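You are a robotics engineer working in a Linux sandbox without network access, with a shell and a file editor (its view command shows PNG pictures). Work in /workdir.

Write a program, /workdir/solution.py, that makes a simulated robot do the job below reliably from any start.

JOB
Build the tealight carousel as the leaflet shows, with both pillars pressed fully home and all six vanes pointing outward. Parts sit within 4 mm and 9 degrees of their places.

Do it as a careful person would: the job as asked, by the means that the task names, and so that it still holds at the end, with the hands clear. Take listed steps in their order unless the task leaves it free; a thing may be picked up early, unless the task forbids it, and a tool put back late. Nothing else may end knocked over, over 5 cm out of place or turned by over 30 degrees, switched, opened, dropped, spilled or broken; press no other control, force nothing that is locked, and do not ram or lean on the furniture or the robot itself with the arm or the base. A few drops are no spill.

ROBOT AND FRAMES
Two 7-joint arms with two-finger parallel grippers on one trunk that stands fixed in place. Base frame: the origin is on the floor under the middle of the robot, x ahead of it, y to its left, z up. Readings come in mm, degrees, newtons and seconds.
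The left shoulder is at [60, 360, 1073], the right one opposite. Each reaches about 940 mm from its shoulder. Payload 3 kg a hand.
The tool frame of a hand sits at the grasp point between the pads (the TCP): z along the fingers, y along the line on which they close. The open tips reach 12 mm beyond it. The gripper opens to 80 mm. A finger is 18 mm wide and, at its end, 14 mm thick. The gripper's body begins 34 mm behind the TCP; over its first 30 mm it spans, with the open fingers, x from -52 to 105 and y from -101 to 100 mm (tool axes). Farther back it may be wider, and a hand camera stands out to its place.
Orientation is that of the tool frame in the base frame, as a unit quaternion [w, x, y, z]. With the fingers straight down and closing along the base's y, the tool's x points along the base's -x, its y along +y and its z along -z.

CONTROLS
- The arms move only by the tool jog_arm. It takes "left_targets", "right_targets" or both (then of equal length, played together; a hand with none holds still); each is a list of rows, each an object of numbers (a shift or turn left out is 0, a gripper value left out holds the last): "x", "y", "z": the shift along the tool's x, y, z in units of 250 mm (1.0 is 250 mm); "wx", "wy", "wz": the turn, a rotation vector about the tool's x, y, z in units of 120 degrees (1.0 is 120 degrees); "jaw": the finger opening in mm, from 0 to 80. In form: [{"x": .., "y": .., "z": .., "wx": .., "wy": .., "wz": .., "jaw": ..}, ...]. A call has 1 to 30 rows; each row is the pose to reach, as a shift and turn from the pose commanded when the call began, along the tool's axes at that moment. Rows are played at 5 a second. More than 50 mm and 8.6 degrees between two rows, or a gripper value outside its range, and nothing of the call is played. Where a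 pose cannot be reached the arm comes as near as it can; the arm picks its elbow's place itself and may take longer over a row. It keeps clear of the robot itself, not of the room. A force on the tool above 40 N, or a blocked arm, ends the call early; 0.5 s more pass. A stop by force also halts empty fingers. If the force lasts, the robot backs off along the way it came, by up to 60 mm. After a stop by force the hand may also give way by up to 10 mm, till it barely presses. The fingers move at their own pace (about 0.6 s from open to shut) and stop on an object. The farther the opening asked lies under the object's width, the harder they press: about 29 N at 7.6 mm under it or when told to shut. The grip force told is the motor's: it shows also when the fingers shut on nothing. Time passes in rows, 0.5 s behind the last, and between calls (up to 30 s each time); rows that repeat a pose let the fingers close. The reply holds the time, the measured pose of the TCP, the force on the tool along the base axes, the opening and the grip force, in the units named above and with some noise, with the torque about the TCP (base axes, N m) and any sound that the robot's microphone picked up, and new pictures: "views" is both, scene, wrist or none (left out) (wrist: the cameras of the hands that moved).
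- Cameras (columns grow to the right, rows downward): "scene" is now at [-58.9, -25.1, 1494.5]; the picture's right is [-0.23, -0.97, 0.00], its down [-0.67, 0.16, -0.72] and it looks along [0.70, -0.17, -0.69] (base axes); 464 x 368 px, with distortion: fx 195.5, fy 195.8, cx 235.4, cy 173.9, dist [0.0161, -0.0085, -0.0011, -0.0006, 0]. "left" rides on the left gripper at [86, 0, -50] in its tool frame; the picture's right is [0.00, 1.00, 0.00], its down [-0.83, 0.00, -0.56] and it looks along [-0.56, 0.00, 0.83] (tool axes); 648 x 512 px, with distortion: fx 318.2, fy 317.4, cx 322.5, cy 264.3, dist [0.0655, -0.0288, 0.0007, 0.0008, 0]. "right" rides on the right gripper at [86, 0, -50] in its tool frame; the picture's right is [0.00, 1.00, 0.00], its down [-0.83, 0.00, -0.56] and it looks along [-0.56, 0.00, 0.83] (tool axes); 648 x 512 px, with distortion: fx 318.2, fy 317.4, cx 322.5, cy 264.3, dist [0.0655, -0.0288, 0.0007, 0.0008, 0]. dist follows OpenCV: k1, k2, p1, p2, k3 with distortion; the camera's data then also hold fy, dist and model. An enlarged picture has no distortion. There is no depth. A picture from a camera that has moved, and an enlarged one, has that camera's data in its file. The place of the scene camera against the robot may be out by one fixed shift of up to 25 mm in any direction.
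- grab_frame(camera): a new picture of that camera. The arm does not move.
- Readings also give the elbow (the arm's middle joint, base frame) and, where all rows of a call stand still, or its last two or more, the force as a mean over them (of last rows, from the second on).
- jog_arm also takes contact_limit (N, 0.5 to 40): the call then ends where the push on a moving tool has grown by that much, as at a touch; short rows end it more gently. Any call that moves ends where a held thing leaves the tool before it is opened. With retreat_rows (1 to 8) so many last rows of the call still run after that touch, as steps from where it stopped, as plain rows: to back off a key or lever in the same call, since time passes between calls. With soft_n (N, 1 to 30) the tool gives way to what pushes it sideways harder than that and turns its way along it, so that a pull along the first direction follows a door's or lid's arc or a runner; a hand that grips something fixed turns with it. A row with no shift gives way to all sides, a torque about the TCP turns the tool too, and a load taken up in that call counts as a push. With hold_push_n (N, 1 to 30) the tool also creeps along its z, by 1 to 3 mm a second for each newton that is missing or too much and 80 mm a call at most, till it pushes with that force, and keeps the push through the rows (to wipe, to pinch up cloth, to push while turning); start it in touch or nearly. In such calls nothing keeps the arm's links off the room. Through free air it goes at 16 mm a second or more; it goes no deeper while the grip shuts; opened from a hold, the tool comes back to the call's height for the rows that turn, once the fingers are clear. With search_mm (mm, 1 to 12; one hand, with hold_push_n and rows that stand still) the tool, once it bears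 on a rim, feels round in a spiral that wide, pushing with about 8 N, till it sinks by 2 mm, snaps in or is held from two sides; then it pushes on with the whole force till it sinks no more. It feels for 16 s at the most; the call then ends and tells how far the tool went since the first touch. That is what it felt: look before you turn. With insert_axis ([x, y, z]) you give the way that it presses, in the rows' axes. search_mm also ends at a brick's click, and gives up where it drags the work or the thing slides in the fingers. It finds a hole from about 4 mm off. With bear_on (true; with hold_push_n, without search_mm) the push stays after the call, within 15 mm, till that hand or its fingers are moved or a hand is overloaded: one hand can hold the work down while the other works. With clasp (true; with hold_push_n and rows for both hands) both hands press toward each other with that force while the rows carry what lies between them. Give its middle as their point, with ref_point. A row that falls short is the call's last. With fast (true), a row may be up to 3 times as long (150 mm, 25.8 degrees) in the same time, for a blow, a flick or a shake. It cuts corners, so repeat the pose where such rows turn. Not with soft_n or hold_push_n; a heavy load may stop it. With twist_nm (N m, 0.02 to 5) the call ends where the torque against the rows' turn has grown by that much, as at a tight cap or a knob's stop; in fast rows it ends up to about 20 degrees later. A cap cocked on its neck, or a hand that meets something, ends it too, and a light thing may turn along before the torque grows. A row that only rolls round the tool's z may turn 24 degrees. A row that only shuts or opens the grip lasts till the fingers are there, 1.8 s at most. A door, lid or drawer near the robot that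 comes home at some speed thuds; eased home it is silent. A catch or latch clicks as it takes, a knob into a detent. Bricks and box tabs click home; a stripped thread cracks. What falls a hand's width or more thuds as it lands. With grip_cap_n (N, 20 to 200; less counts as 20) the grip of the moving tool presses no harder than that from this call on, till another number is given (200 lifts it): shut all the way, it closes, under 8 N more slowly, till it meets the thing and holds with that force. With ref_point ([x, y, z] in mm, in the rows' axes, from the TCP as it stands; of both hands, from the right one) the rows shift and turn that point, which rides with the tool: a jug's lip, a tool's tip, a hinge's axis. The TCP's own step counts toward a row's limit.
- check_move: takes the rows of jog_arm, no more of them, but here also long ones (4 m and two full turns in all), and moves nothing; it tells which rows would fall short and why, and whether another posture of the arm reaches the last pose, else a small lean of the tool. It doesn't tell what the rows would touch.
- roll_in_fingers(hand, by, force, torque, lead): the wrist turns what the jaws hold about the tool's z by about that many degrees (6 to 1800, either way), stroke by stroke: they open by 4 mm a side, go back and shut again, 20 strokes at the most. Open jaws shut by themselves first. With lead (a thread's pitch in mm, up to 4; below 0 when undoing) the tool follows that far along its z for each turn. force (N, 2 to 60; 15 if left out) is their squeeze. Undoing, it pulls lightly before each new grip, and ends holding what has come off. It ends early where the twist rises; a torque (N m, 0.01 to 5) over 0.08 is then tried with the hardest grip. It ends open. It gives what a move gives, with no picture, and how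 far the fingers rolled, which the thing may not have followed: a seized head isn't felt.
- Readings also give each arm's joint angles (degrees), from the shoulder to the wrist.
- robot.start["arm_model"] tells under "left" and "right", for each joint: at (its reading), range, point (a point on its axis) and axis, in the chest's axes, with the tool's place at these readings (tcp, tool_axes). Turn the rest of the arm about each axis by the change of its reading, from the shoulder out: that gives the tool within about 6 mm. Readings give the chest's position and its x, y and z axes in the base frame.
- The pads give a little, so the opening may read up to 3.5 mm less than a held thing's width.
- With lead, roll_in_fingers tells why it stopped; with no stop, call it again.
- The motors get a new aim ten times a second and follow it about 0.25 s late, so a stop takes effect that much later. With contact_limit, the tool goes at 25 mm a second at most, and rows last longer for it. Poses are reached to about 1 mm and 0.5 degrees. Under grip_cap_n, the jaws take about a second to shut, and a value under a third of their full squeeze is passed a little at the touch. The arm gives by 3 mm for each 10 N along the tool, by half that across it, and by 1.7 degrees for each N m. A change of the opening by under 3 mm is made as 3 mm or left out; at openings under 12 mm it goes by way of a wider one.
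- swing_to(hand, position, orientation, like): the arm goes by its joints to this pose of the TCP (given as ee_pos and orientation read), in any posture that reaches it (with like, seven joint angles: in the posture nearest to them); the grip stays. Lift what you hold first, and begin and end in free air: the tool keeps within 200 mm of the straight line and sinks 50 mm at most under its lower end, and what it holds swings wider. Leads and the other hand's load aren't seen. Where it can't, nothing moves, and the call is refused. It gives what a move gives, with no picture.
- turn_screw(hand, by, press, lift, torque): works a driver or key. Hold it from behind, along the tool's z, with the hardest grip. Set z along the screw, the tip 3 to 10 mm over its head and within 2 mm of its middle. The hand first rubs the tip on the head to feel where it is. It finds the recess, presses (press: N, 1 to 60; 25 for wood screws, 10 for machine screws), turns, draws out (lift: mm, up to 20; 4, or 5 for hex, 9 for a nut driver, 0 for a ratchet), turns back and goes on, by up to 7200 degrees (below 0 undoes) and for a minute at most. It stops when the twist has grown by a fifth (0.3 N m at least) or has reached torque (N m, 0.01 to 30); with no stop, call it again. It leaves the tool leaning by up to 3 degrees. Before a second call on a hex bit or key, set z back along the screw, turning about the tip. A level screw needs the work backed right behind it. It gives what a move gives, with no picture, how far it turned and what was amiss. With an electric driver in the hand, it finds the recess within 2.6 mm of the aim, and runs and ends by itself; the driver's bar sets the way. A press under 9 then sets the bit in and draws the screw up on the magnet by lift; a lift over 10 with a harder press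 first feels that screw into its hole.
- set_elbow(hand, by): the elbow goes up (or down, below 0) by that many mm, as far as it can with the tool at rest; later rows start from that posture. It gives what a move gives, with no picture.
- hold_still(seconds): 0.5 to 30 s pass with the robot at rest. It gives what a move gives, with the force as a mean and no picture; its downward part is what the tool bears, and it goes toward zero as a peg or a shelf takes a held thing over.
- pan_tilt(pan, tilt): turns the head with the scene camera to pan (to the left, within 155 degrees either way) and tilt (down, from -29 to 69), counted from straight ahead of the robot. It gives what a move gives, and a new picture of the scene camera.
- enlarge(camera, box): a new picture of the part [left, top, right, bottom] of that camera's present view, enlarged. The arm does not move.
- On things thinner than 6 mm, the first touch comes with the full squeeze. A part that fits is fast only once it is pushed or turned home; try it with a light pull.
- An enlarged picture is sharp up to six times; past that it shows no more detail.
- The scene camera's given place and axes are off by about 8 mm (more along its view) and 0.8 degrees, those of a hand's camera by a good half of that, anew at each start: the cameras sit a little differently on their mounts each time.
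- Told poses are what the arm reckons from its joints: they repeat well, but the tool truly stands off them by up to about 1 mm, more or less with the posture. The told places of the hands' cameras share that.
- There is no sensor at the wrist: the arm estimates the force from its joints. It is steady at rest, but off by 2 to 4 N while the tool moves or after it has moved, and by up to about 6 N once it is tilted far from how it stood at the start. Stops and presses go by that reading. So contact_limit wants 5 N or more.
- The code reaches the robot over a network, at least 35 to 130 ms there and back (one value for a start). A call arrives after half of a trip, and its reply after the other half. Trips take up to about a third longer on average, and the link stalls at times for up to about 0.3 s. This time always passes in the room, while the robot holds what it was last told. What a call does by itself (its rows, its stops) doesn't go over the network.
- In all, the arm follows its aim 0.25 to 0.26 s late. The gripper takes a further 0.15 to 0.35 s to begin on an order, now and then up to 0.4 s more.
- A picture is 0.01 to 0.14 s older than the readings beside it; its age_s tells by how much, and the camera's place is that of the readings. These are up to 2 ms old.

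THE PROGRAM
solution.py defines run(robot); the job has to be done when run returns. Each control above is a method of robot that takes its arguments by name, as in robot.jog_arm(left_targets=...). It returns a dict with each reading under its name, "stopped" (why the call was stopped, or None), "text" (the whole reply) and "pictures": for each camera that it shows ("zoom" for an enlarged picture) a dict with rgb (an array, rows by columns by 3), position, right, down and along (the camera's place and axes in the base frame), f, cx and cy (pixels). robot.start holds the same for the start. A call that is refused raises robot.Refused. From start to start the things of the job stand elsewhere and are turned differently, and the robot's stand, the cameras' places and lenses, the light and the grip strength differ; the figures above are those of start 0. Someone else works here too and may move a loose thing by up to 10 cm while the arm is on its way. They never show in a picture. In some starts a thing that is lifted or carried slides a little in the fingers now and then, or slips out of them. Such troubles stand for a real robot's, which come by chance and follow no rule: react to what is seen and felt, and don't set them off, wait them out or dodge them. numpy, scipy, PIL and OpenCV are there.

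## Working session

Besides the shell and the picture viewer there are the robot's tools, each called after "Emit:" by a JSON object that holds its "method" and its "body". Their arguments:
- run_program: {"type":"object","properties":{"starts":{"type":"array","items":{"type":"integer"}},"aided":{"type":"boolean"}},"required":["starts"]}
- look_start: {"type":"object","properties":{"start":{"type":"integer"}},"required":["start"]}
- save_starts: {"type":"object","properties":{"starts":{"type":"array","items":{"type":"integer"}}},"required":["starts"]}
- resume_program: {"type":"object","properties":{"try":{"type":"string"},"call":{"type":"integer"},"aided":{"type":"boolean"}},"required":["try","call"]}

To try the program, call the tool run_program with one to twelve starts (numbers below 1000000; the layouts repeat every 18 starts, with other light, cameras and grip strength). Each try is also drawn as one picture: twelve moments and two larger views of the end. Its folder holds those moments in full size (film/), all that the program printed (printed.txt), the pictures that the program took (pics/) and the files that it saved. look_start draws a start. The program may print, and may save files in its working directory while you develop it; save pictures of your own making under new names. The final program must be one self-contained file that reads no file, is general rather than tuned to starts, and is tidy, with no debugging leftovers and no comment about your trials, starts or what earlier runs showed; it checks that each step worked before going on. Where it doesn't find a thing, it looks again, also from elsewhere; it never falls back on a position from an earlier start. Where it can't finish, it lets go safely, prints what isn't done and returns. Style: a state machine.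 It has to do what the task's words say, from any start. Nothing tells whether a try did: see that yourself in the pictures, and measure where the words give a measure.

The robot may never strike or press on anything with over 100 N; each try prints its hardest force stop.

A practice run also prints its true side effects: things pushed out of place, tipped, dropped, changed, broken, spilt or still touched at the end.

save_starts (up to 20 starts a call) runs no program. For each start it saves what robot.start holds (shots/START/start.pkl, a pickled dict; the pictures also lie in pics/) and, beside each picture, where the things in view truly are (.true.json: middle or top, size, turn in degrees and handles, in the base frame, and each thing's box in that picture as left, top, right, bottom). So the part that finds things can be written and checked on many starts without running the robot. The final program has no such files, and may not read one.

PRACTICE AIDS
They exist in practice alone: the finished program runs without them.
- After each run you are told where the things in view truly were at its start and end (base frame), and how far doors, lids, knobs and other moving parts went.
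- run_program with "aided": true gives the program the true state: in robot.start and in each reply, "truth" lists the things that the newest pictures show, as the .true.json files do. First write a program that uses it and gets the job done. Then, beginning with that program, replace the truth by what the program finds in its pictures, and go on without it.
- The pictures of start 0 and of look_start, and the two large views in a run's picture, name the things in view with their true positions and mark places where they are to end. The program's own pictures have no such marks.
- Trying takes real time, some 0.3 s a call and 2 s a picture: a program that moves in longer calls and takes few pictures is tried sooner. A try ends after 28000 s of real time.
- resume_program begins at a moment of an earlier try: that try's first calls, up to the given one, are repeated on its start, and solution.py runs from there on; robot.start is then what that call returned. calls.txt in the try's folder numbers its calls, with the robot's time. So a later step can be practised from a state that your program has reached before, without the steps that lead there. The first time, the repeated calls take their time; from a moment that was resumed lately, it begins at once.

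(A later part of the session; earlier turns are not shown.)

```bash
cd /workdir; cat src/i_machine.py
```

```text
# ---------------------------------------------------------------------------------------------------------------------
# The state machine
# ---------------------------------------------------------------------------------------------------------------------

TOUCH, PRESS, DRAG_PUSH = 8.0, 30.0, 5.0
MOST_ASIDE, SPINDLE_PLAY = 2.3, 1.2
MOST_TRIES, MOST_SPINS, MOST_MISHAPS, MOST_STEPS = 14, 5, 25, 600
# Where an insertion is tried in turn: along and across the sight of the camera that looks on from the side.
TRIALS = [(0, 0), (0, 0), (2, 0), (-2, 0), (0, 2), (0, -2), (4, 0), (-4, 0), (0, 4), (0, -4)]
# Where the parts that spin freely are taken to turn them: height and width.
SPIN_GRIPS = {TURNTABLE: (SPINDLE_TOP - 6, 5.6), HUB: (HUB_TOP + 27.5, 16.0)}


class Builder:
    """Each state is a method that does one step, checks it and returns the next state."""

    def __init__(self, robot):
        self.cell = Cell(robot)
        self.seats = leaflet()
        self.stock, self.planner = Stock(self.cell, self.seats), Planner(self.cell)
        self.seat = self.hand = self.plan = self.outlook = None
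        self.tries, self.spins, self.mishaps, self.inspected = Counter(), Counter(), 0, False

    def run(self):
        state, steps = self.survey, 0
        while state:
            steps += 1
            try:
                state = state() if steps < MOST_STEPS and self.mishaps < MOST_MISHAPS else self.finish()
            except Exception as mishap:
                print(f"While in state '{state.__name__}': {mishap}.")
                self.mishaps += 1
                state = self.recover

    # States

    def survey(self):
        self.stock.survey()
        if not self.seats[0].part:
            raise Mishap("the base is not in sight")
        self.inspected = True
        return self.survey if any(map(self.stock.is_missing, KIT)) and self.stock.surveys % 3 else self.choose

    def choose(self):
        """Settles on the next step of the leaflet."""
        cell = self.cell
        seat = self.seat = self.next_seat()
        if seat and not seat.part:
            self.outlook = self.planner.outlook(seat.shape, seat.pose(), seat.depth + HOVER)
        for hand in cell.hands:
            if hand.load:
                self.hand = hand
                return self.route
        if seat is None:
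            return self.survey if not self.inspected else self.spin if self.spin_needed() else self.finish
        if self.spin_needed():
            return self.spin
        self.tries[seat] += 1
        return self.finish if self.tries[seat] > MOST_TRIES else self.press if seat.part else self.single_out

    def single_out(self):
        """Settles on a part for the seat, and on what has to be done first so that it can be picked up."""
        cell, planner, shape, held = self.cell, self.planner, self.seat.shape, self.outlook[0]
        parts = [part for part in cell.parts if part.shape is shape and not part.seat]
        if not parts:
            raise Mishap(f"no {shape.name} is in sight")
        goals = [seat.pose() for seat in self.seats if seat.shape is shape and not seat.part]
        pick = planner.next_pick(parts, goals, held)
        if self.finds_clearing(cell.lying_on(pick.part)):
            return self.approach
        if pick.cost > least_cost(held) + AWKWARD:
            self.plan = planner.drag(pick.part, held)
            if self.plan.cost < min(pick.cost, BLOCKED):
                return self.drag
        self.plan = pick
        if pick.cost >= BLOCKED and not self.finds_clearing(planner.in_the_way(pick.part, held, cell.parts)):
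            raise Mishap(f"there is no way to get at a {shape.name}")
        return self.approach

    def approach(self):
        """Brings the open hand before the part, and looks whether that lies as it was thought to."""
        cell, pick = self.cell, self.plan
        hand, part, expected = pick.hand, pick.part, pick.part.pose @ pick.approach
        cell.set_jaws(hand, pick.opening + PLAY)
        self.go_near(hand, backed(expected), pick.posture)
        self.look_at(hand, part)
        self.hand, self.inspected = hand, False
        if length(step_between(expected, part.pose @ pick.approach)) > 6:
            return self.choose
        self.plan = self.planner.eased(pick)
        return self.square_up if pick.skew[2] > MOST_TWIST else self.grasp

    def square_up(self):
        """Turns a part that lies too much askew for a grasp, by half shutting the fingers around it."""
        cell, pick = self.cell, self.plan
        cell.slide_freely(pick.hand, backed(pick.part.pose @ pick.approach, 2.0), 5.0, contact_limit=TOUCH)
        cell.set_jaws(pick.hand, span(pick.width, pick.skew[0], 5.0))
        self.open_and_leave(pick.hand)
        cell.parts.remove(pick.part)
        return self.survey

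    def drag(self):
        """Pulls a flat part out of a corner."""
        cell, (_, touch, pull) = self.cell, self.plan
        hand, part = touch.hand, touch.part
        cell.set_jaws(hand, 0)
        self.go_near(hand, backed(part.pose @ touch.approach), touch.posture)
        self.look_at(hand, part)
        cell.slide_freely(hand, raised(part.pose @ touch.approach, 3.0), 5.0, contact_limit=TOUCH)
        cell.press_down(hand, DRAG_PUSH, np.zeros(3), 8)
        cell.press_down(hand, DRAG_PUSH, pull, 25)
        cell.slide(hand, raised(hand.tool, DRAG_LIFT), 5.0)
        cell.slide(hand, backed(hand.tool, BACK_OFF - DRAG_LIFT))
        cell.parts.remove(part)
        return self.survey

    def grasp(self):
        cell, pick, hand, part = self.cell, self.plan, self.hand, self.plan.part
        self.planner.failures.append(part.pose @ pick.approach)
        self.close_on(hand, part, pick.approach, pick.width)
        part.pose = hand.tool @ inverse(pick.grip)
        hand.take(part)
        cell.slide_freely(hand, raised(hand.tool), 8.0)
        roll, _, twist = pick.skew
        if not self.sees_load(hand, np.add(IN_FINGERS, (twist / 20, roll / 20, 0, roll / 4, 0, twist / 4))):
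            cell.slide(hand, raised(hand.tool, -LIFT), 4.0, contact_limit=TOUCH)
            self.let_go(hand)
            raise Mishap(f"the {part.shape.name} didn't lie in the fingers as it should")
        self.planner.failures.pop()
        return self.route

    def route(self):
        """Chooses for the load between its seat, a stop on the table and the other hand."""
        planner, hand, seat = self.planner, self.hand, self.seat
        shape, other = hand.load.shape, self.cell.other(hand)
        if seat is None or seat.shape is not shape or seat.part:
            options = [(planner.stop(hand, np.zeros(len(shape.usual))), self.put_down)]
        else:
            held, lying = self.outlook
            spins = GRASPS[shape].spins
            needs_spin = (shape in SPIN_GRIPS) * (heading(spins).round() % (360 / max(shape.symmetry, 1)) != 0)
            options = [(planner.seating(hand, seat.pose() @ spins, 3.0 * needs_spin, seat.depth + HOVER), self.insert)]
            if STOP_COST + lying.min(initial=np.inf) < options[0][0].cost:
                options.append((planner.stop(hand, lying), self.put_down))
            if SWAP_COST + held[other].min() < min(plan.cost for plan, _ in options):
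                options.append((planner.swap(hand, held), self.hand_over))
        self.plan, state = min(options, key=lambda option: option[0].cost)
        if self.plan.cost >= BLOCKED:
            raise Mishap(f"there is no way on for the {shape.name}")
        return state

    def put_down(self):
        hand, move, part, grip = self.hand, self.plan, self.hand.load, self.hand.grip
        self.go_near(hand, raised(move.pose) @ grip, move.posture)
        if self.sees_load(hand) and length(step_between(grip, hand.grip)) > 12:
            return self.choose
        self.cell.slide(hand, raised(move.pose, -1.5) @ hand.grip, 4.0, contact_limit=TOUCH)
        self.let_go(hand)
        part.pose = move.pose
        return self.choose

    def hand_over(self):
        cell, swap, giver, part = self.cell, self.plan, self.hand, self.hand.load
        taker = cell.other(giver)
        cell.set_jaws(taker, swap.width + PLAY)
        cell.travel(giver, swap.giver)
        cell.travel(taker, swap.taker)
        self.stock.register(taker, part)
        if not self.sees(taker, part, (2, 2, 2, 2, 6, 2), giver):
            raise Mishap(f"the {part.shape.name} can't be made out between the hands")
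        self.close_on(taker, part, swap.grip, swap.width)
        giver.drop()
        taker.take(part)
        self.hand = taker
        self.open_and_leave(giver)
        self.sees(taker, part, IN_FINGERS)
        cell.park(giver)
        return self.route

    def insert(self):
        """Lines the load up over each gate of its seat and lowers it through, feeling for anything in the way."""
        cell, hand, seat, move = self.cell, self.hand, self.seat, self.plan
        spin = inverse(seat.pose()) @ move.pose

        def tool_at(height, offset=(0, 0, 0)):
            return shift(offset) @ seat.pose(height) @ spin @ hand.grip

        def line_up(gate, offset):
            for _ in range(3):
                cell.slide_freely(hand, tool_at(gate + NEAR, offset), 5.0, contact_limit=2 * TOUCH)
                self.measure_seat(hand.load, gate)
                error = step_between(tool_at(gate + NEAR, offset) @ inverse(hand.grip), hand.load.pose)
                if length(error * (1, 1, 0, 0.4, 0.4, 0.2)) < 0.7:
                    break

        def passes(gate, goal, offset):
            line_up(gate, offset)
            if goal > 0:
                cell.slide(hand, tool_at(gate - 8, offset), 2.0, contact_limit=TOUCH)
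            if goal < 0 or seat.misfit(hand.load.pose)[1] < gate - 6:
                cell.slide(hand, tool_at(goal, offset), 2.0, contact_limit=TOUCH * (2 if seat.shape is PILLAR else 1))
            return seat.misfit(hand.load.pose)[1] < max(goal, 0) + seat.drop

        hover = tool_at(seat.depth + HOVER)
        # From straight above, the beam hides its pins from the hand's own camera.
        self.go_near(hand, shift(-50 * X) @ hover @ shift(35 * X) if seat.shape is BEAM else hover, move.posture)
        self.stock.register(hand)
        if seat.shape is BEAM:
            self.stock.measure({guide.part: BUILT_IN[guide.shape] for guide in seat.guides}, [hand], seat.sights())
            cell.slide_freely(hand, tool_at(seat.depth + HOVER), contact_limit=2 * TOUCH)
        self.post_observer(hand, move.posture)
        self.measure_seat(hand.load, seat.depth + HOVER / 2)
        if length(step_between(hand.tool, tool_at(seat.depth + HOVER))) > 18:
            raise Mishap(f"the {seat.shape.name} or its place has moved")
        sight = unit((origin(seat.pose()) - origin(cell.other(hand).camera)) * (1, 1, 0))
        offsets = np.array(TRIALS) @ (sight, np.cross(Z, sight))
        for gate, goal in zip(seat.gates, [gate + NEAR for gate in seat.gates[1:]] + [-0.8]):
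            if not any(passes(gate, goal, offset) for offset in offsets):
                cell.slide(hand, tool_at(seat.depth + HOVER))
                raise Mishap(f"the {seat.shape.name} won't go in")
        return self.release

    def release(self):
        hand, seat, part = self.hand, self.seat, self.hand.load
        self.let_go(hand)
        if part.shape is not PILLAR:
            part.pose = raised(part.pose, -seat.misfit(part.pose)[1]) @ about(Y, VANE_DROOP * (part.shape is VANE))
        self.measure_seat(part, 0.0)
        if not seat.holds(part):
            raise Mishap(f"the {seat.shape.name} doesn't sit right")
        seat.fill(part)
        return self.choose

    def press(self):
        """Presses the pillar home with a fingertip on its pin."""
        cell, seat = self.cell, self.seat
        pick = self.planner.poke(seat.part, (PILLAR_HEIGHT + PIN_HEIGHT) * Z)
        if pick.cost >= BLOCKED:
            raise Mishap("there is no way to get at the top of the pillar")
        hand = self.hand = pick.hand
        cell.set_jaws(hand, 0)
        self.go_near(hand, backed(seat.part.pose @ pick.approach), pick.posture)
        self.stock.register(hand)
        cell.slide_freely(hand, backed(seat.part.pose @ pick.approach, 3.0), 8.0, contact_limit=TOUCH)
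        cell.press_down(hand, PRESS, np.zeros(3), 20)
        seat.part.pose = seat.pose(np.clip(seat.misfit(hand.tool @ inverse(pick.grip))[1], 0, seat.depth))
        cell.slide(hand, backed(hand.tool))
        self.post_observer(hand, hand.posture)
        self.measure_seat(seat.part, 0.0)
        seat.pressed = seat.misfit(seat.part.pose)[1] < 0.8
        self.inspected = False
        return self.choose

    def spin(self):
        """Turns the turntable or the hub on its axis, and takes up the play by which the hub leans aside."""
        cell, (seat, degrees) = self.cell, self.spin_needed()
        part, aside = seat.part, self.aside(seat)
        self.spins[seat] += 1
        degrees, pick = min(((way, self.planner.spin(part, *SPIN_GRIPS[part.shape], way))
                             for way in {degrees, degrees - 360 * np.sign(degrees) * (abs(degrees) > 120)}),
                            key=lambda option: option[1].cost)
        if pick.cost >= BLOCKED:
            raise Mishap(f"there is no way to turn the {part.shape.name}")
        hand = self.hand = pick.hand
        cell.set_jaws(hand, pick.width + PLAY)
        self.go_near(hand, backed(part.pose @ pick.grip), pick.posture)
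        self.stock.register(hand)
        points = around(carry(part.pose, HUB_TOP * Z)[0], 50)
        self.stock.measure({part: BUILT_IN[part.shape]}, [hand], np.vstack([points, origin(part.pose @ pick.grip)]))
        self.close_on(hand, part, pick.grip, pick.width)
        turned = part.pose @ about(Z, np.linspace(0, degrees, int(abs(degrees) / 7) + 3))
        if cell.jog(hand, turned @ inverse(part.pose) @ hand.tool):
            raise Mishap(f"the {part.shape.name} won't turn")
        part.move_to(turned[-1])
        if length(aside) > MOST_ASIDE / 2:
            cell.slide(hand, shift(-aside - SPINDLE_PLAY * unit(aside)) @ hand.tool, 1.0, contact_limit=TOUCH)
            part.move_to(shift(-aside) @ part.pose)
        self.open_and_leave(hand)
        self.stock.measure({part: BUILT_IN[part.shape]}, [hand], points)
        self.inspected = False
        return self.choose

    def recover(self):
        """Gets the hands out of whatever they were in the middle of."""
        cell = self.cell
        for hand in cell.hands:
            if not hand.load and cell.gap(hand) < PLAY / 2 + 2:
                self.open_and_leave(hand)
        for hand in cell.hands * 4:
            if cell.gap(hand) < PLAY / 2:
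                cell.slide(hand, raised(hand.tool, 20.0), 5.0, contact_limit=2 * TOUCH)
        for hand in cell.hands:
            if hand.load and not self.sees_load(hand) and self.finds_stop(hand):
                return self.put_down
        return self.survey

    def finish(self):
        for hand in self.cell.hands:
            try:
                if hand.load and self.finds_stop(hand):
                    self.put_down()
                self.cell.park(hand)
            except Exception as mishap:
                print(f"While clearing the hands: {mishap}.")
        missing = [seat.shape.name for seat in self.seats if not seat.done]
        print("Not in place: " + ", ".join(missing) + "." if missing else "The carousel is built.")

    # What the states share

    def next_seat(self):
        """An open seat of the leaflet's first unfinished step.

        Of the trees' seats it is the nearer one, of the vanes' the one that least overhangs the way to the loose vanes.
        """
        seats = [seat for seat in self.seats if not seat.done]
        seats = [seat for seat in seats if seat.shape is seats[0].shape]
        spots = [part.centre - 60 * X for part in self.cell.at_rest() if part.shape is VANE and not part.seat]

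        def drawback(seat):
            if seat.shape is VANE:
                return sum(np.exp(-length((carry(seat.pose(), 80 * X)[0] - spot)[:2]) / 60) for spot in spots)
            return seat.pose()[0, 3] if seat.shape is TREE else 0

        return min(seats, key=drawback, default=None)

    def spin_needed(self):
        """The seat whose part has to be turned before the next step, and by how much.

        A tree's hole has to face the robot. Before the hub goes on and at the end, the leaflet's picture counts.
        """
        shape = self.seat.shape if self.seat else None
        if shape not in (TREE, HUB, None):
            return None
        seat = self.seat.parent if shape else self.seats[-1].parent
        stations = np.arange(0, 360, 90 if shape is TREE else 360 / seat.shape.symmetry)
        degrees = (heading(inverse(seat.part.pose) @ seat.pose()) + stations + 180) % 360 - 180
        costs = (seat.part.pose @ about(Z, degrees) @ self.seat.place)[:, 0, 3] if shape is TREE else np.abs(degrees)
        amiss = abs(degrees[costs.argmin()]) > (15 if shape is TREE else 3) or length(self.aside(seat)) > MOST_ASIDE
        return (seat, degrees[costs.argmin()]) if amiss and self.spins[seat] < MOST_SPINS else None

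    def aside(self, seat):
        """How far the hub, if it is the seat's part, is off the axis of the base."""
        return (seat.part.centre - self.seats[0].part.centre) * (1, 1, 0) * (seat.shape is HUB)

    def finds_clearing(self, parts):
        """Plans to take one of the parts out of the way, and tells whether that can be done."""
        for pick in map(self.planner.clearing, parts):
            if pick.cost < BLOCKED:
                self.plan = pick
                return True
        return False

    def finds_stop(self, hand):
        """Plans to put the hand's load down anywhere on the table, and tells whether that can be done."""
        self.hand, self.plan = hand, self.planner.stop(hand, np.zeros(len(hand.load.shape.usual)))
        return self.plan.cost < BLOCKED

    def go_near(self, hand, tool, posture):
        """Brings the tool to a pose near the one that it has in the posture."""
        self.cell.travel(hand, hand.arm.solve(tool[None], posture[None])[0][0], posture)

    def close_on(self, hand, part, approach, width):
        self.cell.slide_freely(hand, part.pose @ approach, 5.0, contact_limit=TOUCH)
        self.cell.set_jaws(hand, 0)
        if not width - 4.5 < hand.opening < width + 3:
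            raise Mishap(f"the {hand.name} fingers stand at {hand.opening:.1f} mm, not on the {part.shape.name}")

    def let_go(self, hand):
        hand.drop()
        self.open_and_leave(hand)

    def open_and_leave(self, hand):
        self.cell.set_jaws(hand, min(hand.opening + PLAY, 80))
        self.cell.slide(hand, backed(hand.tool), 8.0)

    def look_at(self, hand, part):
        if not self.sees(hand, part, RESTING):
            self.cell.parts.remove(part)
            raise Mishap(f"the {part.shape.name} is not where it was")

    def sees(self, hand, part, slack, *helpers, least=SEEN):
        """Measures the part, and tells whether the pictures bear its pose out."""
        support = self.stock.measure({part: slack}, [hand, *helpers], around(part.centre, part.shape.radius + 12))
        return support[part] > least

    def sees_load(self, hand, slack=IN_FINGERS):
        return self.sees(hand, hand.load, slack, least=WELL_SEEN) or self.sees(hand, hand.load, ASKEW_IN_FINGERS)

    def post_observer(self, hand, posture):
        """Brings the other hand's camera to where it sees the seat from the side."""
        seat, observer = self.seat, self.cell.other(hand)
        leaving = hand.arm.solve(backed(hand.arm.forward(posture))[None], posture[None])[0][0]
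        vantages = self.planner.vantage(observer, seat.sights(), seat.part, [posture, leaving])
        if not any(self.cell.try_travel(observer, vantage) for vantage in vantages):
            raise Mishap(f"the {observer.name} camera can't get a view")
        self.stock.register(observer)

    def measure_seat(self, part, height):
        """Measures the part against what bears it, with both cameras."""
        seat, hand = self.seat, self.hand
        loose = {guide.part: BUILT_IN[guide.shape] for guide in seat.guides}
        loose[part], reach = (IN_FINGERS, 3.0) if hand.load else (LET_GO, 5.0)
        points = np.vstack([around(origin(seat.pose(height)), 45), seat.sights(), carry(part.pose, part.shape.corners)])
        bearer, before = seat.guides[0].part, seat.guides[0].part.pose
        support = self.stock.measure(loose, [hand, self.cell.other(hand)], points, reach)
        self.stock.keep_in_place(bearer, before, loose)
        if support.pop(part) < 0.42:
            raise Mishap(f"the {part.shape.name} is not where it should be")
        if max(support.values()) < 0.42:
            raise Mishap(f"the place for the {part.shape.name} is not where it was")


def run(robot):
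    Builder(robot).run()
```

```bash
cd /workdir; ls runs/037_start66/ | head -60; cat dev/hook.py; cat dev/refit.py | head -60; tail -30 runs/037_start66/printed.txt
```

```text
calls.txt
cp032.pkl
cp062.pkl
cp097.pkl
cp140.pkl
cp172.pkl
cp210.pkl
cp227.pkl
cp263.pkl
cp281.pkl
cp315.pkl
cp349.pkl
cp360.pkl
cp395.pkl
cp406.pkl
film
film.png
legs.pkl
log.txt
m001.jpg
m001.pkl
m002.jpg
m002.pkl
m003.jpg
m003.pkl
m004.jpg
m004.pkl
m005.jpg
m005.pkl
m006.jpg
m006.pkl
m007.jpg
m007.pkl
m008.jpg
m008.pkl
m009.jpg
m009.pkl
m010.jpg
m010.pkl
m011.jpg
m011.pkl
m012.jpg
m012.pkl
m013.jpg
m013.pkl
m014.jpg
m014.pkl
m015.jpg
m015.pkl
m016.jpg
m016.pkl
m017.jpg
m017.pkl
m018.jpg
m018.pkl
m019.jpg
m019.pkl
m020.jpg
m020.pkl
m021.jpg
# ---- dev hook: log, overlays, checkpoints ----
import pickle, time, os, base64
np.set_printoptions(precision=1, suppress=True, linewidth=220)
class DEV: most = 0; calls = 0; n = 0; t = 0; b = None; stop = None; resume = None; pics = True; t0 = time.time(); cpu = 0
def f1(v): return '[' + ' '.join('%.1f' % x for x in np.ravel(v)) + ']'
_print = print
def log(*a):
    with open('log.txt', 'a') as f: _print('%3d %4.0fs' % (DEV.calls, DEV.t), *a, file=f)
def print(*a):
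    _print(DEV.calls, *a)
    with open('log.txt', 'a') as f: _print(*a, file=f)
class Proxy:
    def __init__(s, r): s._r = r; s.start = r.start; s.Refused = r.Refused
    def __getattr__(s, name):
        def f(**k):
            try: rep = getattr(s._r, name)(**k)
            except s.Refused as e:
                log('   REFUSED', name, str(e)[:120], {a: np.round(b, 2).tolist() for a, b in k.items() if a in ('position', 'orientation', 'like')}, [(h.name, f1(h.posture)) for h in DEV.b.cell.hands]); raise
            DEV.calls += 1; dt = rep.get('t', DEV.t) - DEV.t; DEV.t = rep.get('t', DEV.t)
            if name == 'swing_to':
                c = DEV.b.cell; h = getattr(c, k['hand']); got = np.array(rep[k['hand'] + '_joint angles'])
                if np.abs(got - k['like']).max() > 4: log('   POSTURE', h.name, 'off', f1(got - k['like']))
                with open('swings.pkl', 'ab') as f_: pickle.dump(dict(call=DEV.calls, hand=h.name, a=h.posture, like=np.array(k['like']), b=got, dt=time.process_time() - DEV.cpu, t=dt, stopped=rep['stopped'], sound=rep['text'][-400:],
                    hands=[(x.posture, x.opening, x.load and x.load.shape.name, x.load and x.grip) for x in c.hands], parts=[(p.shape.name, p.pose) for p in c.at_rest()]), f_)
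            DEV.cpu = time.process_time()
            for l in rep['text'].split('\n'):
                if 'leant' in l or 'fell short' in l or 'falls short' in l or 'short of' in l: log('   TEXT', name, l[:160])
            snd = [l for l in rep['text'].split('\n') if 'sound' in l.lower() or 'heard' in l.lower() or 'microphone' in l.lower()]
            if snd: log('   SOUND', name, snd[0][:100])
            if rep.get('stopped'): log('   STOP', name, rep['stopped'][:110].replace('the force on the tool changed by as much as was asked', 'contact').split(';')[0])
            DEV.last = rep
            return rep
        return f
_fit = fit
def fit(loose, views, scene, reaches=(3.0, 1.2, 0.6), drift=None, mounts=False):
    before = {b: b.pose for b in loose}; piv = {b: b.pivot for b in loose}
    out = _fit(loose, views, scene, reaches, drift, mounts)
    if drift and DEV.b and not isinstance(reaches, tuple):
        DEV.n += 1; s = DEV.b.seat; txt = []
        for b in loose:
            txt.append('%s %.2f %s' % (b.shape.name[:4], out[0][b], f1(step_between(HERE, inverse(piv[b]) @ b.pose @ inverse(before[b]) @ piv[b]))))
            if s and b.shape is s.shape and length(origin(b.pose) - origin(s.pose())) < 120: txt[-1] += ' misfit ' + f1(s.misfit(b.pose))
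        log('   m%03d' % DEV.n, ' | '.join(txt), 'drift', f1(step_between(views[-1].pose, views[-1].fitted)[:3]) if len(views) > 1 else '')
        ims = []
        for v in views:
            keep, v.pose = v.pose, v.fitted; im = np.clip(v.rgb[..., ::-1] * 1.2, 0, 255).astype('u1').copy()
            for b in loose:
                pts = outline(b, v, scene, 300)[0]
                if len(pts):
                    for x, y in v.project(carry(b.pose, pts))[0]: cv2.circle(im, (int(x * 16), int(y * 16)), 9, (255, 255, 0), -1, cv2.LINE_AA, 4)
            v.pose = keep; im = im[::-1, ::-1].copy(); cv2.putText(im, 'm%d %s' % (DEV.n, v.hand), (4, 18), 0, 0.6, (0, 255, 255), 1); ims.append(cv2.resize(im, (648, 512)))
        cv2.imwrite('m%03d.jpg' % DEV.n, np.hstack(ims), [1, 88])
        if DEV.pics:
            pickle.dump(dict(loose=[(b.shape.name, before[b], b.grip, loose[b], b.pose) for b in loose], scene=[(b.shape.name, b.pose) for b in scene if b not in loose], reaches=reaches, drift=drift,
                views=[dict(jpg=cv2.imencode('.webp', v.rgb.astype('u1'), [cv2.IMWRITE_WEBP_QUALITY, 97])[1], f=v.focal, cx=v.middle[0], cy=v.middle[1], pose=v.pose, hand=v.hand, cast=v.cast) for v in views],
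                hands=[(h.name, h.tool, h.opening) for h in DEV.b.cell.hands]), open('m%03d.pkl' % DEV.n, 'wb'))
    return out
_read = Hand.read
def read(self, reply): _read(self, reply); self.force = np.array(reply[self.name + '_ft_force'])
Hand.read = read
_slide = Cell.slide
def slide(self, hand, goal, stride=20.0, **g):
    f0 = hand.force; r = _slide(self, hand, goal, stride, **g); e = step_between(goal, hand.tool)
    if r or length(e) > 1.0 or length(hand.force - f0) > 5 or stride <= 2: log('   slide', hand.name, 'off', f1(e), 'F', f1(f0), f1(hand.force))
    return r
Cell.slide = slide
_follow = Cell.follow
def follow(self, hand, way):
    for leg in way:
        a = hand.posture; _jog = self.jog
        def jog(h, tools, **k):
            t = DEV.t; r = _jog(h, tools, **k); d = h.arm.apart(h.posture, leg[-1]); e = step_between(tools[-1], h.tool)
            if length(step_between(tools[-1], h.arm.forward(leg[-1]))) > 0.01: log('   CUT', h.name, len(tools), 'of', len(leg)); return r
            with open('legs.pkl', 'ab') as f_: pickle.dump(dict(call=DEV.calls, hand=h.name, a=a, like=leg[-1], b=h.posture, rows=len(leg), t=DEV.t - t, e=e, d=d), f_)
            if d > 25 or length(e) > 2.5: log('   LEG', h.name, len(leg), 'apart %.0f' % d, f1(a), f1(leg[-1]), 'off', f1(h.posture - leg[-1]), f1(e))
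            return r
        self.jog = jog
        try: _follow(self, hand, [leg])
        finally: del self.jog
Cell.follow = follow
def snapshot(b):
    c = b.cell
    return dict(start=DEV.start, hands=[(h.mount_error, h.cast) for h in c.hands], anchor=c.fixtures[0].pose, parts=[(p.shape.name, p.pose) for p in c.parts],
                seats=[(c.parts.index(s.part) if s.part else None, s.pressed) for s in b.seats], calls=DEV.calls, n=DEV.n)
def pack(v): return dict(jpg=cv2.imencode('.webp', v.rgb.astype('u1'), [cv2.IMWRITE_WEBP_QUALITY, 97])[1], f=v.focal, cx=v.middle[0], cy=v.middle[1], pose=v.pose, hand=v.hand, cast=v.cast,
                        blockers=[(b.shape.name, b.pose, [(l.corners) for l in b.shape.lumps]) for b in v.blockers])
_confirm = Stock.confirm
def confirm(self, views):
    pickle.dump(dict(cp=snapshot(DEV.b), views=[pack(v) for v in views], held=[i for i, p in enumerate(self.cell.parts) if p.grip is not None]), open('sv%03d.pkl' % DEV.calls, 'wb'))
    before = {p: p.pose for p in self.cell.parts}; _confirm(self, views)
    if before: log('   confirm: gone', [(p.shape.name, f1(origin(q))) for p, q in before.items() if p not in self.cell.parts], 'moved', [(p.shape.name, f1(step_between(before[p], p.pose))) for p in self.cell.parts if length(origin(p.pose) - origin(before[p])) > 2])
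Stock.confirm = confirm
_register = Stock.register
def register(self, hand, *parts):
    _register(self, hand, *parts); s = DEV.b.seat; at = parts[0].centre if parts else origin(s.pose()) if s else origin(hand.tool)
    log('   sag', hand.name, 'tool', f1(step_between(hand.told, hand.tool)), 'there', f1(carry(hand.sag, at)[0] - at))
Stock.register = register
_mend = Stock.mend_sag
def mend_sag(self, hands, *a):
    t = origin(hands[0].tool); _mend(self, hands, *a); d = origin(hands[0].tool) - t
    if length(d) > 0.1: log('   mend', hands[0].name, f1(d))
Stock.mend_sag = mend_sag
_aside = Stock.mend_sag_from_aside
def aside(self, hands, *a):
    t = origin(hands[0].tool); _aside(self, hands, *a); d = origin(hands[0].tool) - t
    if length(d) > 0.8: log('   mend aside', hands[0].name, f1(d))
Stock.mend_sag_from_aside = aside
_eased = Planner.eased
def eased(self, pick):
    p = _eased(self, pick); y = (inverse(pick.approach) @ p.approach)[1, 3]
    if abs(y) > 0.7: log('   eased %.1f' % y)
    return p
Planner.eased = eased
_search = search
def search(shape, *a, **k):
    f = _search(shape, *a, **k)
    if f.score < 1.1 or DEV.b.stock.surveys > 1: log('   search', shape.name, 'colour %.2f edges %.2f doubt %.2f' % f[1:], f1(origin(f.pose)), 'tilt %.0f' % angle(f.pose[:3, 2], Z))
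    return f
def wrap(name):
    f = getattr(Builder, name)
    def g(self):
        c = self.cell; DEV.b = self; extra = ''
        if name == 'choose' and not any(h.load for h in c.hands):
            pickle.dump(snapshot(self), open('cp%03d.pkl' % DEV.calls, 'wb'))
            if DEV.stop and DEV.stop(self): log('dev stop'); return None
        if name == 'recover' and self.mishaps > DEV.most: log('dev stop: mishaps'); return None
        p = self.plan
        if name == 'approach':
            tool = p.part.pose @ p.approach
            extra = '%s %s cost %.1f at %s tilt %.0f w %.1f skew %s part tilt %.0f' % (p.hand.name, p.part.shape.name, p.cost, f1(origin(tool)), angle(tool[:3, 2], -Z), p.width, f1(rotvec(inverse(p.grip) @ p.approach)), angle(p.part.pose[:3, 2], Z))
        if name == 'drag': extra = '%s %s cost %.1f at %s pull %s' % (p.touch.hand.name, p.touch.part.shape.name, p.cost, f1(origin(p.touch.part.pose @ p.touch.approach)), f1(p.pull))
        if name in ('insert', 'put_down', 'hand_over'): extra = '%s cost %.1f opening %.1f' % (self.hand.name, p.cost, self.hand.opening)
        if name not in ('choose', 'single_out', 'route', 'grasp', 'release'): log(name.upper(), extra)
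        try: r = f(self)
        except Mishap: raise
        except Exception:
            import traceback; log('EXC', traceback.format_exc()); raise
        if name == 'survey': log('   parts', len(c.parts), 'seated', sum(s.part is not None for s in self.seats), 'top %.1f' % c.top, f1(origin(c.fixtures[0].pose)))
        if name == 'finish':
            for q in c.parts: log('  ', q.shape.name, f1(q.centre), 'tilt %.1f yaw %.1f' % (angle(q.pose[:3, 2], Z), heading(q.pose))) if not q.seat or q.shape in (BASE, TURNTABLE, HUB) else 0
        return r
    g.__name__ = name; setattr(Builder, name, g)
for _n in 'survey choose single_out drag square_up approach grasp route put_down hand_over insert release press spin recover finish'.split(): wrap(_n)
def run(robot):
    robot = Proxy(robot); cp = DEV.resume and pickle.loads(base64.b64decode(DEV.resume))
    if cp: robot.start = cp['start']
    DEV.start = {k: v for k, v in robot.start.items() if k not in ('pictures', 'text')}
    DEV.start['pictures'] = {k: dict(p, rgb=np.zeros(p['rgb'].shape[:2] + (0,), 'u1')) for k, p in robot.start['pictures'].items()}
    b = Builder(robot)
    if cp:
        c = b.cell; DEV.calls, DEV.n = cp['calls'], cp['n']; SH = {S.name: S for S in KIT}
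        for h, (m, k) in zip(c.hands, cp['hands']): h.mount_error, h.cast = m, k
        c.fixtures = [Body(S, cp['anchor']) for S in (RACKS, BENCH, SURROUNDINGS)]; c.top = cp['anchor'][2, 3]; c.parts = [Body(SH[n], p) for n, p in cp['parts']]
        for s, (i, pr) in zip(b.seats, cp['seats']): s.fill(None if i is None else c.parts[i]); s.pressed = pr
        c.settle(); b.stock.surveys = 1; real = b.survey
        def first(): b.survey = real; return b.choose
        b.survey = first
    if 'prepare' in globals(): prepare(b)
    b.run(); print('end; real %.0f s, cpu %.0f s, mishaps %d' % (time.time() - DEV.t0, time.process_time(), b.mishaps))
import glob,pickle,sys
exec('\n\n'.join(open(f).read() for f in sorted(glob.glob('/workdir/src/*.py'))))
np.set_printoptions(precision=1,suppress=True,linewidth=200)
SH={S.name:S for S in list(KIT)+[RACKS,BENCH,SURROUNDINGS]}
def f1(v): return '[' + ' '.join('%.1f' % x for x in np.ravel(v)) + ']'
def load(path,over={},after=False):
    d=pickle.load(open(path,'rb')); S=dict(SH,**over); loose={}
    for n,before,grip,sl,aft in d['loose']:
        b=Body(S[n],aft if after else before); b.grip=grip; loose[b]=sl
    scene=[Body(S[n],p) for n,p in d['scene']]+list(loose); views=[]
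    for v in d['views']:
        bl=[Body(hand_shape(round(o),h!=v['hand']),t) for h,t,o in d['hands']]
        views.append(View(dict(rgb=cv2.imdecode(v['jpg'],1),f=v['f'],cx=v['cx'],cy=v['cy']),v['pose'],v['hand'],v['cast'],bl))
    return loose,views,scene,d
def refit(path,over={},after=False,slack={},out=None,reaches=None,times=1):
    loose,views,scene,d=load(path,over,after); before={b:b.pose for b in loose}; piv={b:b.pivot for b in loose}
    loose={b:slack.get(b.shape.name,s) for b,s in loose.items()}
    for _ in range(times): sup=fit(loose,views,scene,reaches or d['reaches'],d['drift'])[0]
    txt=' | '.join('%s %.2f %s'%(b.shape.name[:4],sup[b],f1(step_between(HERE,inverse(piv[b])@b.pose@inverse(before[b])@piv[b]))) for b in loose)
    if out:
        ims=[]
        for v in views:
            v.pose=v.fitted; im=np.clip(v.rgb[...,::-1]*1.2,0,255).astype('u1').copy()
            for b in loose:
                pts=outline(b,v,scene,200)[0]
                if len(pts):
                    for x,y in v.project(carry(b.pose,pts))[0]: cv2.circle(im,(int(x*16),int(y*16)),8,(255,255,0),-1,cv2.LINE_AA,4)
            ims.append(cv2.resize(im[::-1,::-1],(648,512)))
        cv2.imwrite(out,np.hstack(ims))
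    return txt,sup,loose
class Fake:
    Refused=Exception
    def __init__(s,start): s.start=start
def load_sv(path):
    d=pickle.load(open(path,'rb')); cp=d['cp']; b=Builder(Fake(cp['start'])); c=b.cell
    c.fixtures=[Body(S,cp['anchor']) for S in (RACKS,BENCH,SURROUNDINGS)]; c.top=cp['anchor'][2,3]; c.parts=[Body(SH[n],p) for n,p in cp['parts']]
    for s,(i,pr) in zip(b.seats,cp['seats']): s.fill(None if i is None else c.parts[i]); s.pressed=pr
    views=[]
    for v in d['views']:
        bl=[Body(SH[n] if n in SH else Shape(n,[Lump(x) for x in L]),p) for n,p,L in v['blockers']]
        views.append(View(dict(rgb=cv2.imdecode(v['jpg'],1),f=v['f'],cx=v['cx'],cy=v['cy']),v['pose'],v['hand'],v['cast'],bl))
    for i in d['held']: c.parts[i].grip=HERE; c.right.load=c.parts[i]
    return b,views
def sheet(views,bodies,scene,out='/workdir/pics/m.png',cols=3):
    ims=[]
    for v in views:
        im=np.clip(v.rgb[...,::-1]*1.1,0,255).astype('u1').copy()
        for b in bodies:
            pts=outline(b,v,scene,120)[0]
            if len(pts):
                for x,y in v.project(carry(b.pose,pts))[0]: cv2.circle(im,(int(x*16),int(y*16)),6,(255,255,0),-1,cv2.LINE_AA,4)
        ims.append(cv2.resize(im[::-1,::-1],(648,512)))
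    ims+=[ims[0]*0]*(-len(ims)%cols)
    cv2.imwrite(out,np.vstack([np.hstack(ims[i:i+cols]) for i in range(0,len(ims),cols)]))
def load_cp(path):
    cp=pickle.load(open(path,'rb')); b=Builder(Fake(cp['start'])); c=b.cell
    c.fixtures=[Body(S,cp['anchor']) for S in (RACKS,BENCH,SURROUNDINGS)]; c.top=cp['anchor'][2,3]; c.parts=[Body(SH[n],p) for n,p in cp['parts']]
    for s,(i,pr) in zip(b.seats,cp['seats']): s.fill(None if i is None else c.parts[i]); s.pressed=pr
    return b
417 While in state 'route': there is no way on for the vane.
451 While in state 'route': there is no way on for the vane.
487 While in state 'route': there is no way on for the vane.
523 While in state 'route': there is no way on for the vane.
558 While in state 'route': there is no way on for the vane.
593 While in state 'route': there is no way on for the vane.
627 While in state 'route': there is no way on for the vane.
660 While in state 'route': there is no way on for the vane.
695 While in state 'route': there is no way on for the vane.
695 end; real 1400 s, cpu 186 s, mishaps 9
```

```bash
cd /workdir; cat src/b_parts.py; sed -n 268,290p src/g_planner.py
```

```text
# ---------------------------------------------------------------------------------------------------------------------
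# Models of the parts, of the bench and of the hands
# ---------------------------------------------------------------------------------------------------------------------


class Mark:
    """A closed outline on a face of a lump: the mouth of a chamfered hole, or a patch of colour."""

    def __init__(self, loop, colour, chamfer=0.0, up=1):
        self.colour, self.corners, self.centre = colour, loop, loop.mean(0)
        edges = np.stack([loop, np.roll(loop, -1, 0)], axis=1)
        normal = np.tile(up * Z, (len(loop), 1))
        self.edges, self.must_face, self.must_not_face = edges, normal, -normal
        if chamfer:
            inward = unit(self.centre - edges.mean(1))
            width = length(self.centre - edges.mean(1)).mean()
            mouth = self.centre + (edges - self.centre) * (1 + chamfer / width)
            self.edges = np.concatenate([edges - chamfer * up * Z, mouth])
            self.must_face = np.concatenate([inward + normal, normal])
            self.must_not_face = np.concatenate([-normal, inward + normal])


def hole(radius, z, centre=(0, 0), chamfer=1.0, up=1):
    return Mark(circle(radius, z, centre, 24), "shade", chamfer, up)


def square_hole(side, pose, chamfer=1.0):
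    corners = np.array([(1, 1, 0), (-1, 1, 0), (-1, -1, 0), (1, -1, 0)]) * side / 2
    return Mark(carry(pose, corners), "shade", chamfer)


class Shape:
    """A kind of thing. It is the same after a turn about its z by 360 / symmetry degrees; 0 stands for round.

    usual and fallen list which of its directions may point up while it lies on a level top; racked lists the poses
    that it may have in the racks.
    """

    def __init__(self, name, lumps, marks=(), symmetry=1, usual=(Z,), fallen=(), racked=()):
        self.name, self.lumps, self.marks, self.symmetry, self.racked = name, lumps, marks, symmetry, racked
        self.pieces = [lump for lump in lumps if lump.colour] + list(marks)
        self.colours = np.array([piece.colour for piece in self.pieces])
        self.corners = np.concatenate([lump.corners for lump in lumps])
        self.centre = (self.corners.min(0) + self.corners.max(0)) / 2
        self.radius = length(self.corners - self.centre).max()
        self.solids = joined([lump.solids for lump in lumps])
        self.usual = [self.grounded(levelled(up)) for up in usual]
        self.fallen = [self.grounded(levelled(up)) for up in fallen]

    def grounded(self, poses):
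        return shift(np.multiply.outer(-carry(poses, self.corners)[..., 2].min(-1), Z)) @ poses

    def dots(self):
        """Points spread over the coloured surfaces, by colour."""
        found = {}
        for piece in self.pieces:
            if isinstance(piece, Lump):
                points = piece.skin(self.radius / 14)
                points = points - 0.5 * unit(points - piece.centre)
            else:
                points = piece.centre + np.concatenate([(piece.corners - piece.centre) * k for k in (0.95, 0.5)])
            if piece.colour not in ("shade", "metal"):
                found.setdefault(piece.colour, []).append(points)
        found = {colour: RANDOM.permutation(np.concatenate(points)) for colour, points in found.items()}
        weights = {colour: len(points) ** 0.5 for colour, points in found.items()}
        return {colour: found[colour][:int(64 * w / sum(weights.values()))] for colour, w in weights.items()}


class Body:
    """A thing at a pose. Once built in it knows its seat; while it is held, grip is the tool's pose in its frame."""

    def __init__(self, shape, pose):
        self.shape, self.pose, self.seat, self.grip = shape, pose, None, None

    @property
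    def pivot(self):
        """The frame in which it is apt to shift and turn."""
        return shift(origin(self.pose)) if self.grip is None else self.pose @ self.grip

    @property
    def riders(self):
        """The parts that are built directly on it."""
        return [seat.part for seat in self.seat.children if seat.part] if self.seat else []

    @property
    def markers(self):
        """The riders that show how it is turned."""
        return [rider for rider in self.riders if rider.shape in (TREE, VANE)]

    def move_to(self, pose, but=()):
        """Moves it together with what is built on it."""
        for rider in self.riders:
            if rider not in but:
                rider.move_to(pose @ inverse(self.pose) @ rider.pose, but)
        self.pose = pose

    @property
    def centre(self):
        return carry(self.pose, self.shape.centre)[0]

    @property
    def solids(self):
        return self.shape.solids.at(self.pose)


def tipped(*degrees):
    return [about(Y, a)[:3, 2] for a in degrees]


RACK_TOP = 23.8
BASE_TOP, RING_HEIGHT = 24.3, 5.5
RINGS = [(x, y) for x in (-40.0, 40.0) for y in (-61.0, 61.0)]
PILLAR_X = 72.0
BASE = Shape(
    "base",
    [lathe([(98, 1), (99.7, 3.8), (99.7, BASE_TOP - 2), (97.4, BASE_TOP)], "walnut", corners=48)]
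    + [lathe([(21.7, BASE_TOP), (21.7, BASE_TOP + RING_HEIGHT)], "brass", ring) for ring in RINGS],
    [hole(3, BASE_TOP, (0, 0), 1.5)] + [hole(4.05, BASE_TOP, (x, 0), 1.5) for x in (-PILLAR_X, PILLAR_X)],
    symmetry=2)

CUP_TOP = 14.5
TEALIGHT = Shape(
    "tealight",
    [lathe([(19, 0), (19, CUP_TOP)], "metal"), lathe([(0.7, CUP_TOP), (0.7, 16)], corners=8)],
    [Mark(circle(18.6, CUP_TOP), "red")],
    symmetry=0, fallen=tipped(180, 90))

DISC_TOP, TREE_X, SPINDLE_TOP = 32.5, 30.0, 210.0
TURNTABLE = Shape(
    "turntable",
    [lathe([(43, DISC_TOP - 9), (44, DISC_TOP - 8), (44, DISC_TOP - 1), (43, DISC_TOP)], "white", corners=48),
     lathe([(7, DISC_TOP), (7, 117.7), (3.6, 127)], "wood"),
     lathe([(2.8, 127), (2.8, SPINDLE_TOP - 2.3), (1.5, SPINDLE_TOP)], "brass", corners=16),
     lathe([(1.5, 0), (2.8, 2), (2.8, DISC_TOP - 9)], "brass", corners=16)],
    [hole(9, DISC_TOP, (x, 0), 0.8) for x in (-TREE_X, TREE_X)],
    symmetry=2, usual=tipped(0, 29.3), fallen=tipped(103))

TREE = Shape(
    "tree",
    [lathe([(13.4, 13.3), (13.4, 23), (8.4, 31)], "green"),
     lathe([(10.5, 31), (10.5, 37.3), (5.6, 46)], "green"),
     lathe([(7.4, 46), (0.3, 63.3)], "green"),
     lathe([(7.8, 0), (8.6, 0.8), (8.6, 13.3)], "walnut")],
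    symmetry=0, fallen=tipped(101, 68))

PILLAR_HEIGHT = 128.0
PILLAR = Shape(
    "pillar",
    [lathe([(6.9, 11), (8, 18), (8, 110), (7, 117)], "wood"),
     lathe([(9.5, 0), (9.5, 7.8), (7.7, 11)], "wood"),
     lathe([(7.4, 117), (9.5, 120.3), (9.5, PILLAR_HEIGHT)], "wood"),
     lathe([(3, PILLAR_HEIGHT), (3, 149), (1.7, 150.3)], "wood", corners=16),
     lathe([(2.6, -17.8), (4, -16.4), (4, 0)], "wood", corners=16)],
    symmetry=0, usual=(), fallen=tipped(90), racked=[shift((x, 0, RACK_TOP)) for x in range(-105, 106, 15)])

BEAM_TOP = 10.0
BEAM = Shape(
    "beam",
    # As lumps of their own, the short ends get their due weight in a fit.
    [box(xs, (-11, 11), (0, BEAM_TOP), "walnut", bevel=0.9) for xs in ((-85.5, 85.5), (-86, -84), (84, 86))],
    [hole(3.3, z, (x, 0), 1.8, up) for x in (-PILLAR_X, 0, PILLAR_X) for z, up in ((BEAM_TOP, 1), (0, -1))],
    symmetry=2, fallen=[Y])

FINIAL = Shape("finial", [lathe([(9, 0), (9, 12.9), (8, 18), (3, 26)], "red")], symmetry=0, fallen=tipped(95))

HUB_TOP = 16.0
VANE_SEATS = about(Z, np.arange(0, 360, 60.0)) @ shift((22, 0, HUB_TOP))
HUB = Shape(
    "hub",
    [lathe([(28, 0), (29, 1), (29, HUB_TOP - 1), (28, HUB_TOP)], "red", corners=48),
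     lathe([(8, HUB_TOP), (8, 34), (4, 40)], "red")],
    [square_hole(5.2, seat) for seat in VANE_SEATS],
    symmetry=6, fallen=tipped(135))

VANE_DROOP = 3.5
BLADE = shift((0, 0, 6.25)) @ about(X, 28.0)
# Turned over like this, a vane differs only by its peg.
VANE_FLIP = BLADE @ about(X, 180.0) @ inverse(BLADE)
BLADE_EDGE = [(29, 10.1), (82.5, 18.6), (87.2, 16.5), (89.7, 12.2)]
VANE = Shape(
    "vane",
    [Lump(np.array([(x, s * y, z) for x, y in BLADE_EDGE for s in (-1, 1) for z in (-0.9, 0.9)]), "wood", BLADE),
     box((-3.7, 31.7), (-3.4, 3.4), (0, 12.6), "wood"),
     box((-2.35, 2.35), (-2.35, 2.35), (-13, 0), "wood")],
    usual=[(0.14, -0.99, 0.1), (-0.19, -0.46, 0.87), (-0.12, 0.47, -0.88)],
    fallen=[(0, 0.73, -0.69), (0, -0.88, 0.47)],
    racked=[shift((x, -385, RACK_TOP)) @ about(Z, yaw) @ about(Y, VANE_DROOP)
            for x in range(-175, 86, 13) for yaw in (-90.0, 90.0)])

# What stands fixed on the bench and around it, counted from the middle of the pillar rack's underside.
RACKS = Shape("racks", [
    box((-124.6, 124.6), (-17.6, 17.6), (0, RACK_TOP), "wood"),
    box((-194, 104), (-396.3, -373.7), (0, RACK_TOP), "wood"),
    box((-120.2, 105.2), (163.1, 206.9), (0, 33), "wood")])
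FRONT = -250.0
BENCH = Shape("bench", [box((FRONT, 500), (-622, 1200), (-40, 0))])
LEAFLET = shift((143, 0, 0)) @ about(Y, 30.0)
SURROUNDINGS = Shape("surroundings", [
    box((-900, 500), (-700, -622), (-700, 900)),
    box((-1200, -405), (-700, -562), (335, 420)),
    box((330, 500), (-700, 1200), (0, 900)),
    box((0, 40), (-432, -10), (0, 330), pose=LEAFLET),
    box((0, 40), (189, 620), (0, 400), pose=LEAFLET),
    *(lathe([(radius, 33), (radius, top)], centre=(x, 185), corners=12)
      for x, radius, top in ((-100, 8, 58), (-42, 13, 81), (16, 12, 89), (77, 16.5, 127))),
    box((-85, 125), (255, 1200), (0, 110)),
    box((-205, -115), (250, 1200), (0, 35))])

PAD_TIP = 12.0
PALM = [box((-20, 20), (-101, 101), (-105, -34)),
        box((-53, -20), (-16, 16), (-78, -44)),
        lathe([(44, -270), (44, -105)], corners=16),
        box((-25, 25), (-92, 60), (-150, -105))]
CAMERA_MOUNT = [box((73, 107), (-14, 14), (-78, -45)),
                box((-35, 35), (-8, 8), (-7, 7), pose=shift((50, 0, -82)) @ about(Y, -24.0))]


def finger(side, opening):
    pose = about(Z, 90.0 - 90 * side) @ shift((0, opening / 2, 0))
    return [box((-9.2, 9.2), (-PAD_TIP, 5.5), (0, 14), pose=pose @ about(X, -90.0), rounding=4.5),
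            box((-10, 10), (-4, 4), (-11, 11), pose=pose @ shift((0, 16, -14)) @ about(X, 30.0)),
            box((-10.5, 10.5), (9, 26), (-34, -22), pose=pose)]


@functools.cache
def hand_shape(opening, camera=True):
    return Shape("hand", finger(1, opening) + finger(-1, opening) + PALM + CAMERA_MOUNT * camera)


def hand_solids(tools, openings):
    """The solids of a hand at each tool pose. The first is one pad, the fourth the other."""
    shut = hand_shape(0).solids
    sides = np.array([1, 1, 1, -1, -1, -1] + [0] * len(PALM + CAMERA_MOUNT))
    spread = shift(np.multiply.outer(openings, sides)[..., None] * Y / 2)
    return shut._replace(poses=tools[..., None, :, :] @ spread @ shut.poses)


PAD_EDGE = [(9.2, -5), (9.2, 5.6), (8.1, 10.1), (5.6, PAD_TIP)]
OPEN_PADS = Shape("pads", [
    Lump(np.array([(s * x, y, z) for x, z in PAD_EDGE for s in (-1, 1) for y in (40, 48.9)]), "black", about(Z, side))
    for side in (0.0, 180.0)])
            for size in (0.5, 0.35, 0.25, 0.15) if picks else ():
                picks = sorted(picks, key=lambda entry: entry[0].cost)[:30]
                index, variations = (np.repeat([entry[i] for entry in picks], 10, 0) for i in (1, 2))
                picks += rated(index, np.clip(variations + RANDOM.normal(size=variations.shape) * size * limits,
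                                              -limits, limits), 300)
        return min((pick for pick, _, _ in picks), key=lambda pick: pick.cost, default=no_pick(part))

    def eased(self, pick):
        """The pick with the open fingers shifted aside within their play, away from what they have to pass."""
        cell, part = self.cell, pick.part
        asides = np.arange(-3, 3.1, 0.5) * (not cell.stands_in_hole(part))
        approaches = pick.approach @ shift(np.outer(asides, Y))
        others, costs = joined([body.solids for body in cell.at_rest(part)]), np.square(asides / 4)
        for by in range(0, 31, 5):
            hands = hand_solids(backed(part.pose @ approaches, by), pick.opening + PLAY)
            costs += np.exp(-clearances(hands, others) / 2).sum(1) + np.exp(-clearances(hands, part.solids).min(1))
        return pick._replace(approach=approaches[costs.argmin()])

    def best_pick(self, part, held):
        best = no_pick(part)
        for hand in sorted(held, key=lambda hand: held[hand].min()):
            if held[hand].min() + 1 < best.cost:
                best = min(best, self.pick(hand, part, held[hand]), key=lambda pick: pick.cost)
```

```bash
cd /workdir; cat dev/mont.py; python3 dev/mont.py 037_start66 640 56 57 58 59; ls runs/037_start66/sv*
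```

```text
"""mont.py RUN out w m1 m2 ..: montage of overlays"""
import sys,cv2,numpy as np
run,w=sys.argv[1],int(sys.argv[2]); ims=[]
for m in sys.argv[3:]:
    side=m[-1] if m[-1] in 'ab' else ''
    im=cv2.imread(f'/workdir/runs/{run}/m{int(m.rstrip("ab")):03d}.jpg')
    parts=[im[:,i:i+648] for i in range(0,im.shape[1],648)]
    ims+=[cv2.resize(p,(w,w*512//648),interpolation=cv2.INTER_AREA) for i,p in enumerate(parts) if not side or i=='ab'.index(side)]
n=max(1,1300//w)
while len(ims)%n and len(ims)>n: ims.append(0*ims[0])
cv2.imwrite('/workdir/dev/mont.png',np.vstack([np.hstack(ims[i:i+n]) for i in range(0,len(ims),n)]))
runs/037_start66/sv032.pkl
runs/037_start66/sv451.pkl
runs/037_start66/sv487.pkl
runs/037_start66/sv523.pkl
runs/037_start66/sv558.pkl
runs/037_start66/sv593.pkl
runs/037_start66/sv627.pkl
runs/037_start66/sv660.pkl
runs/037_start66/sv695.pkl
```

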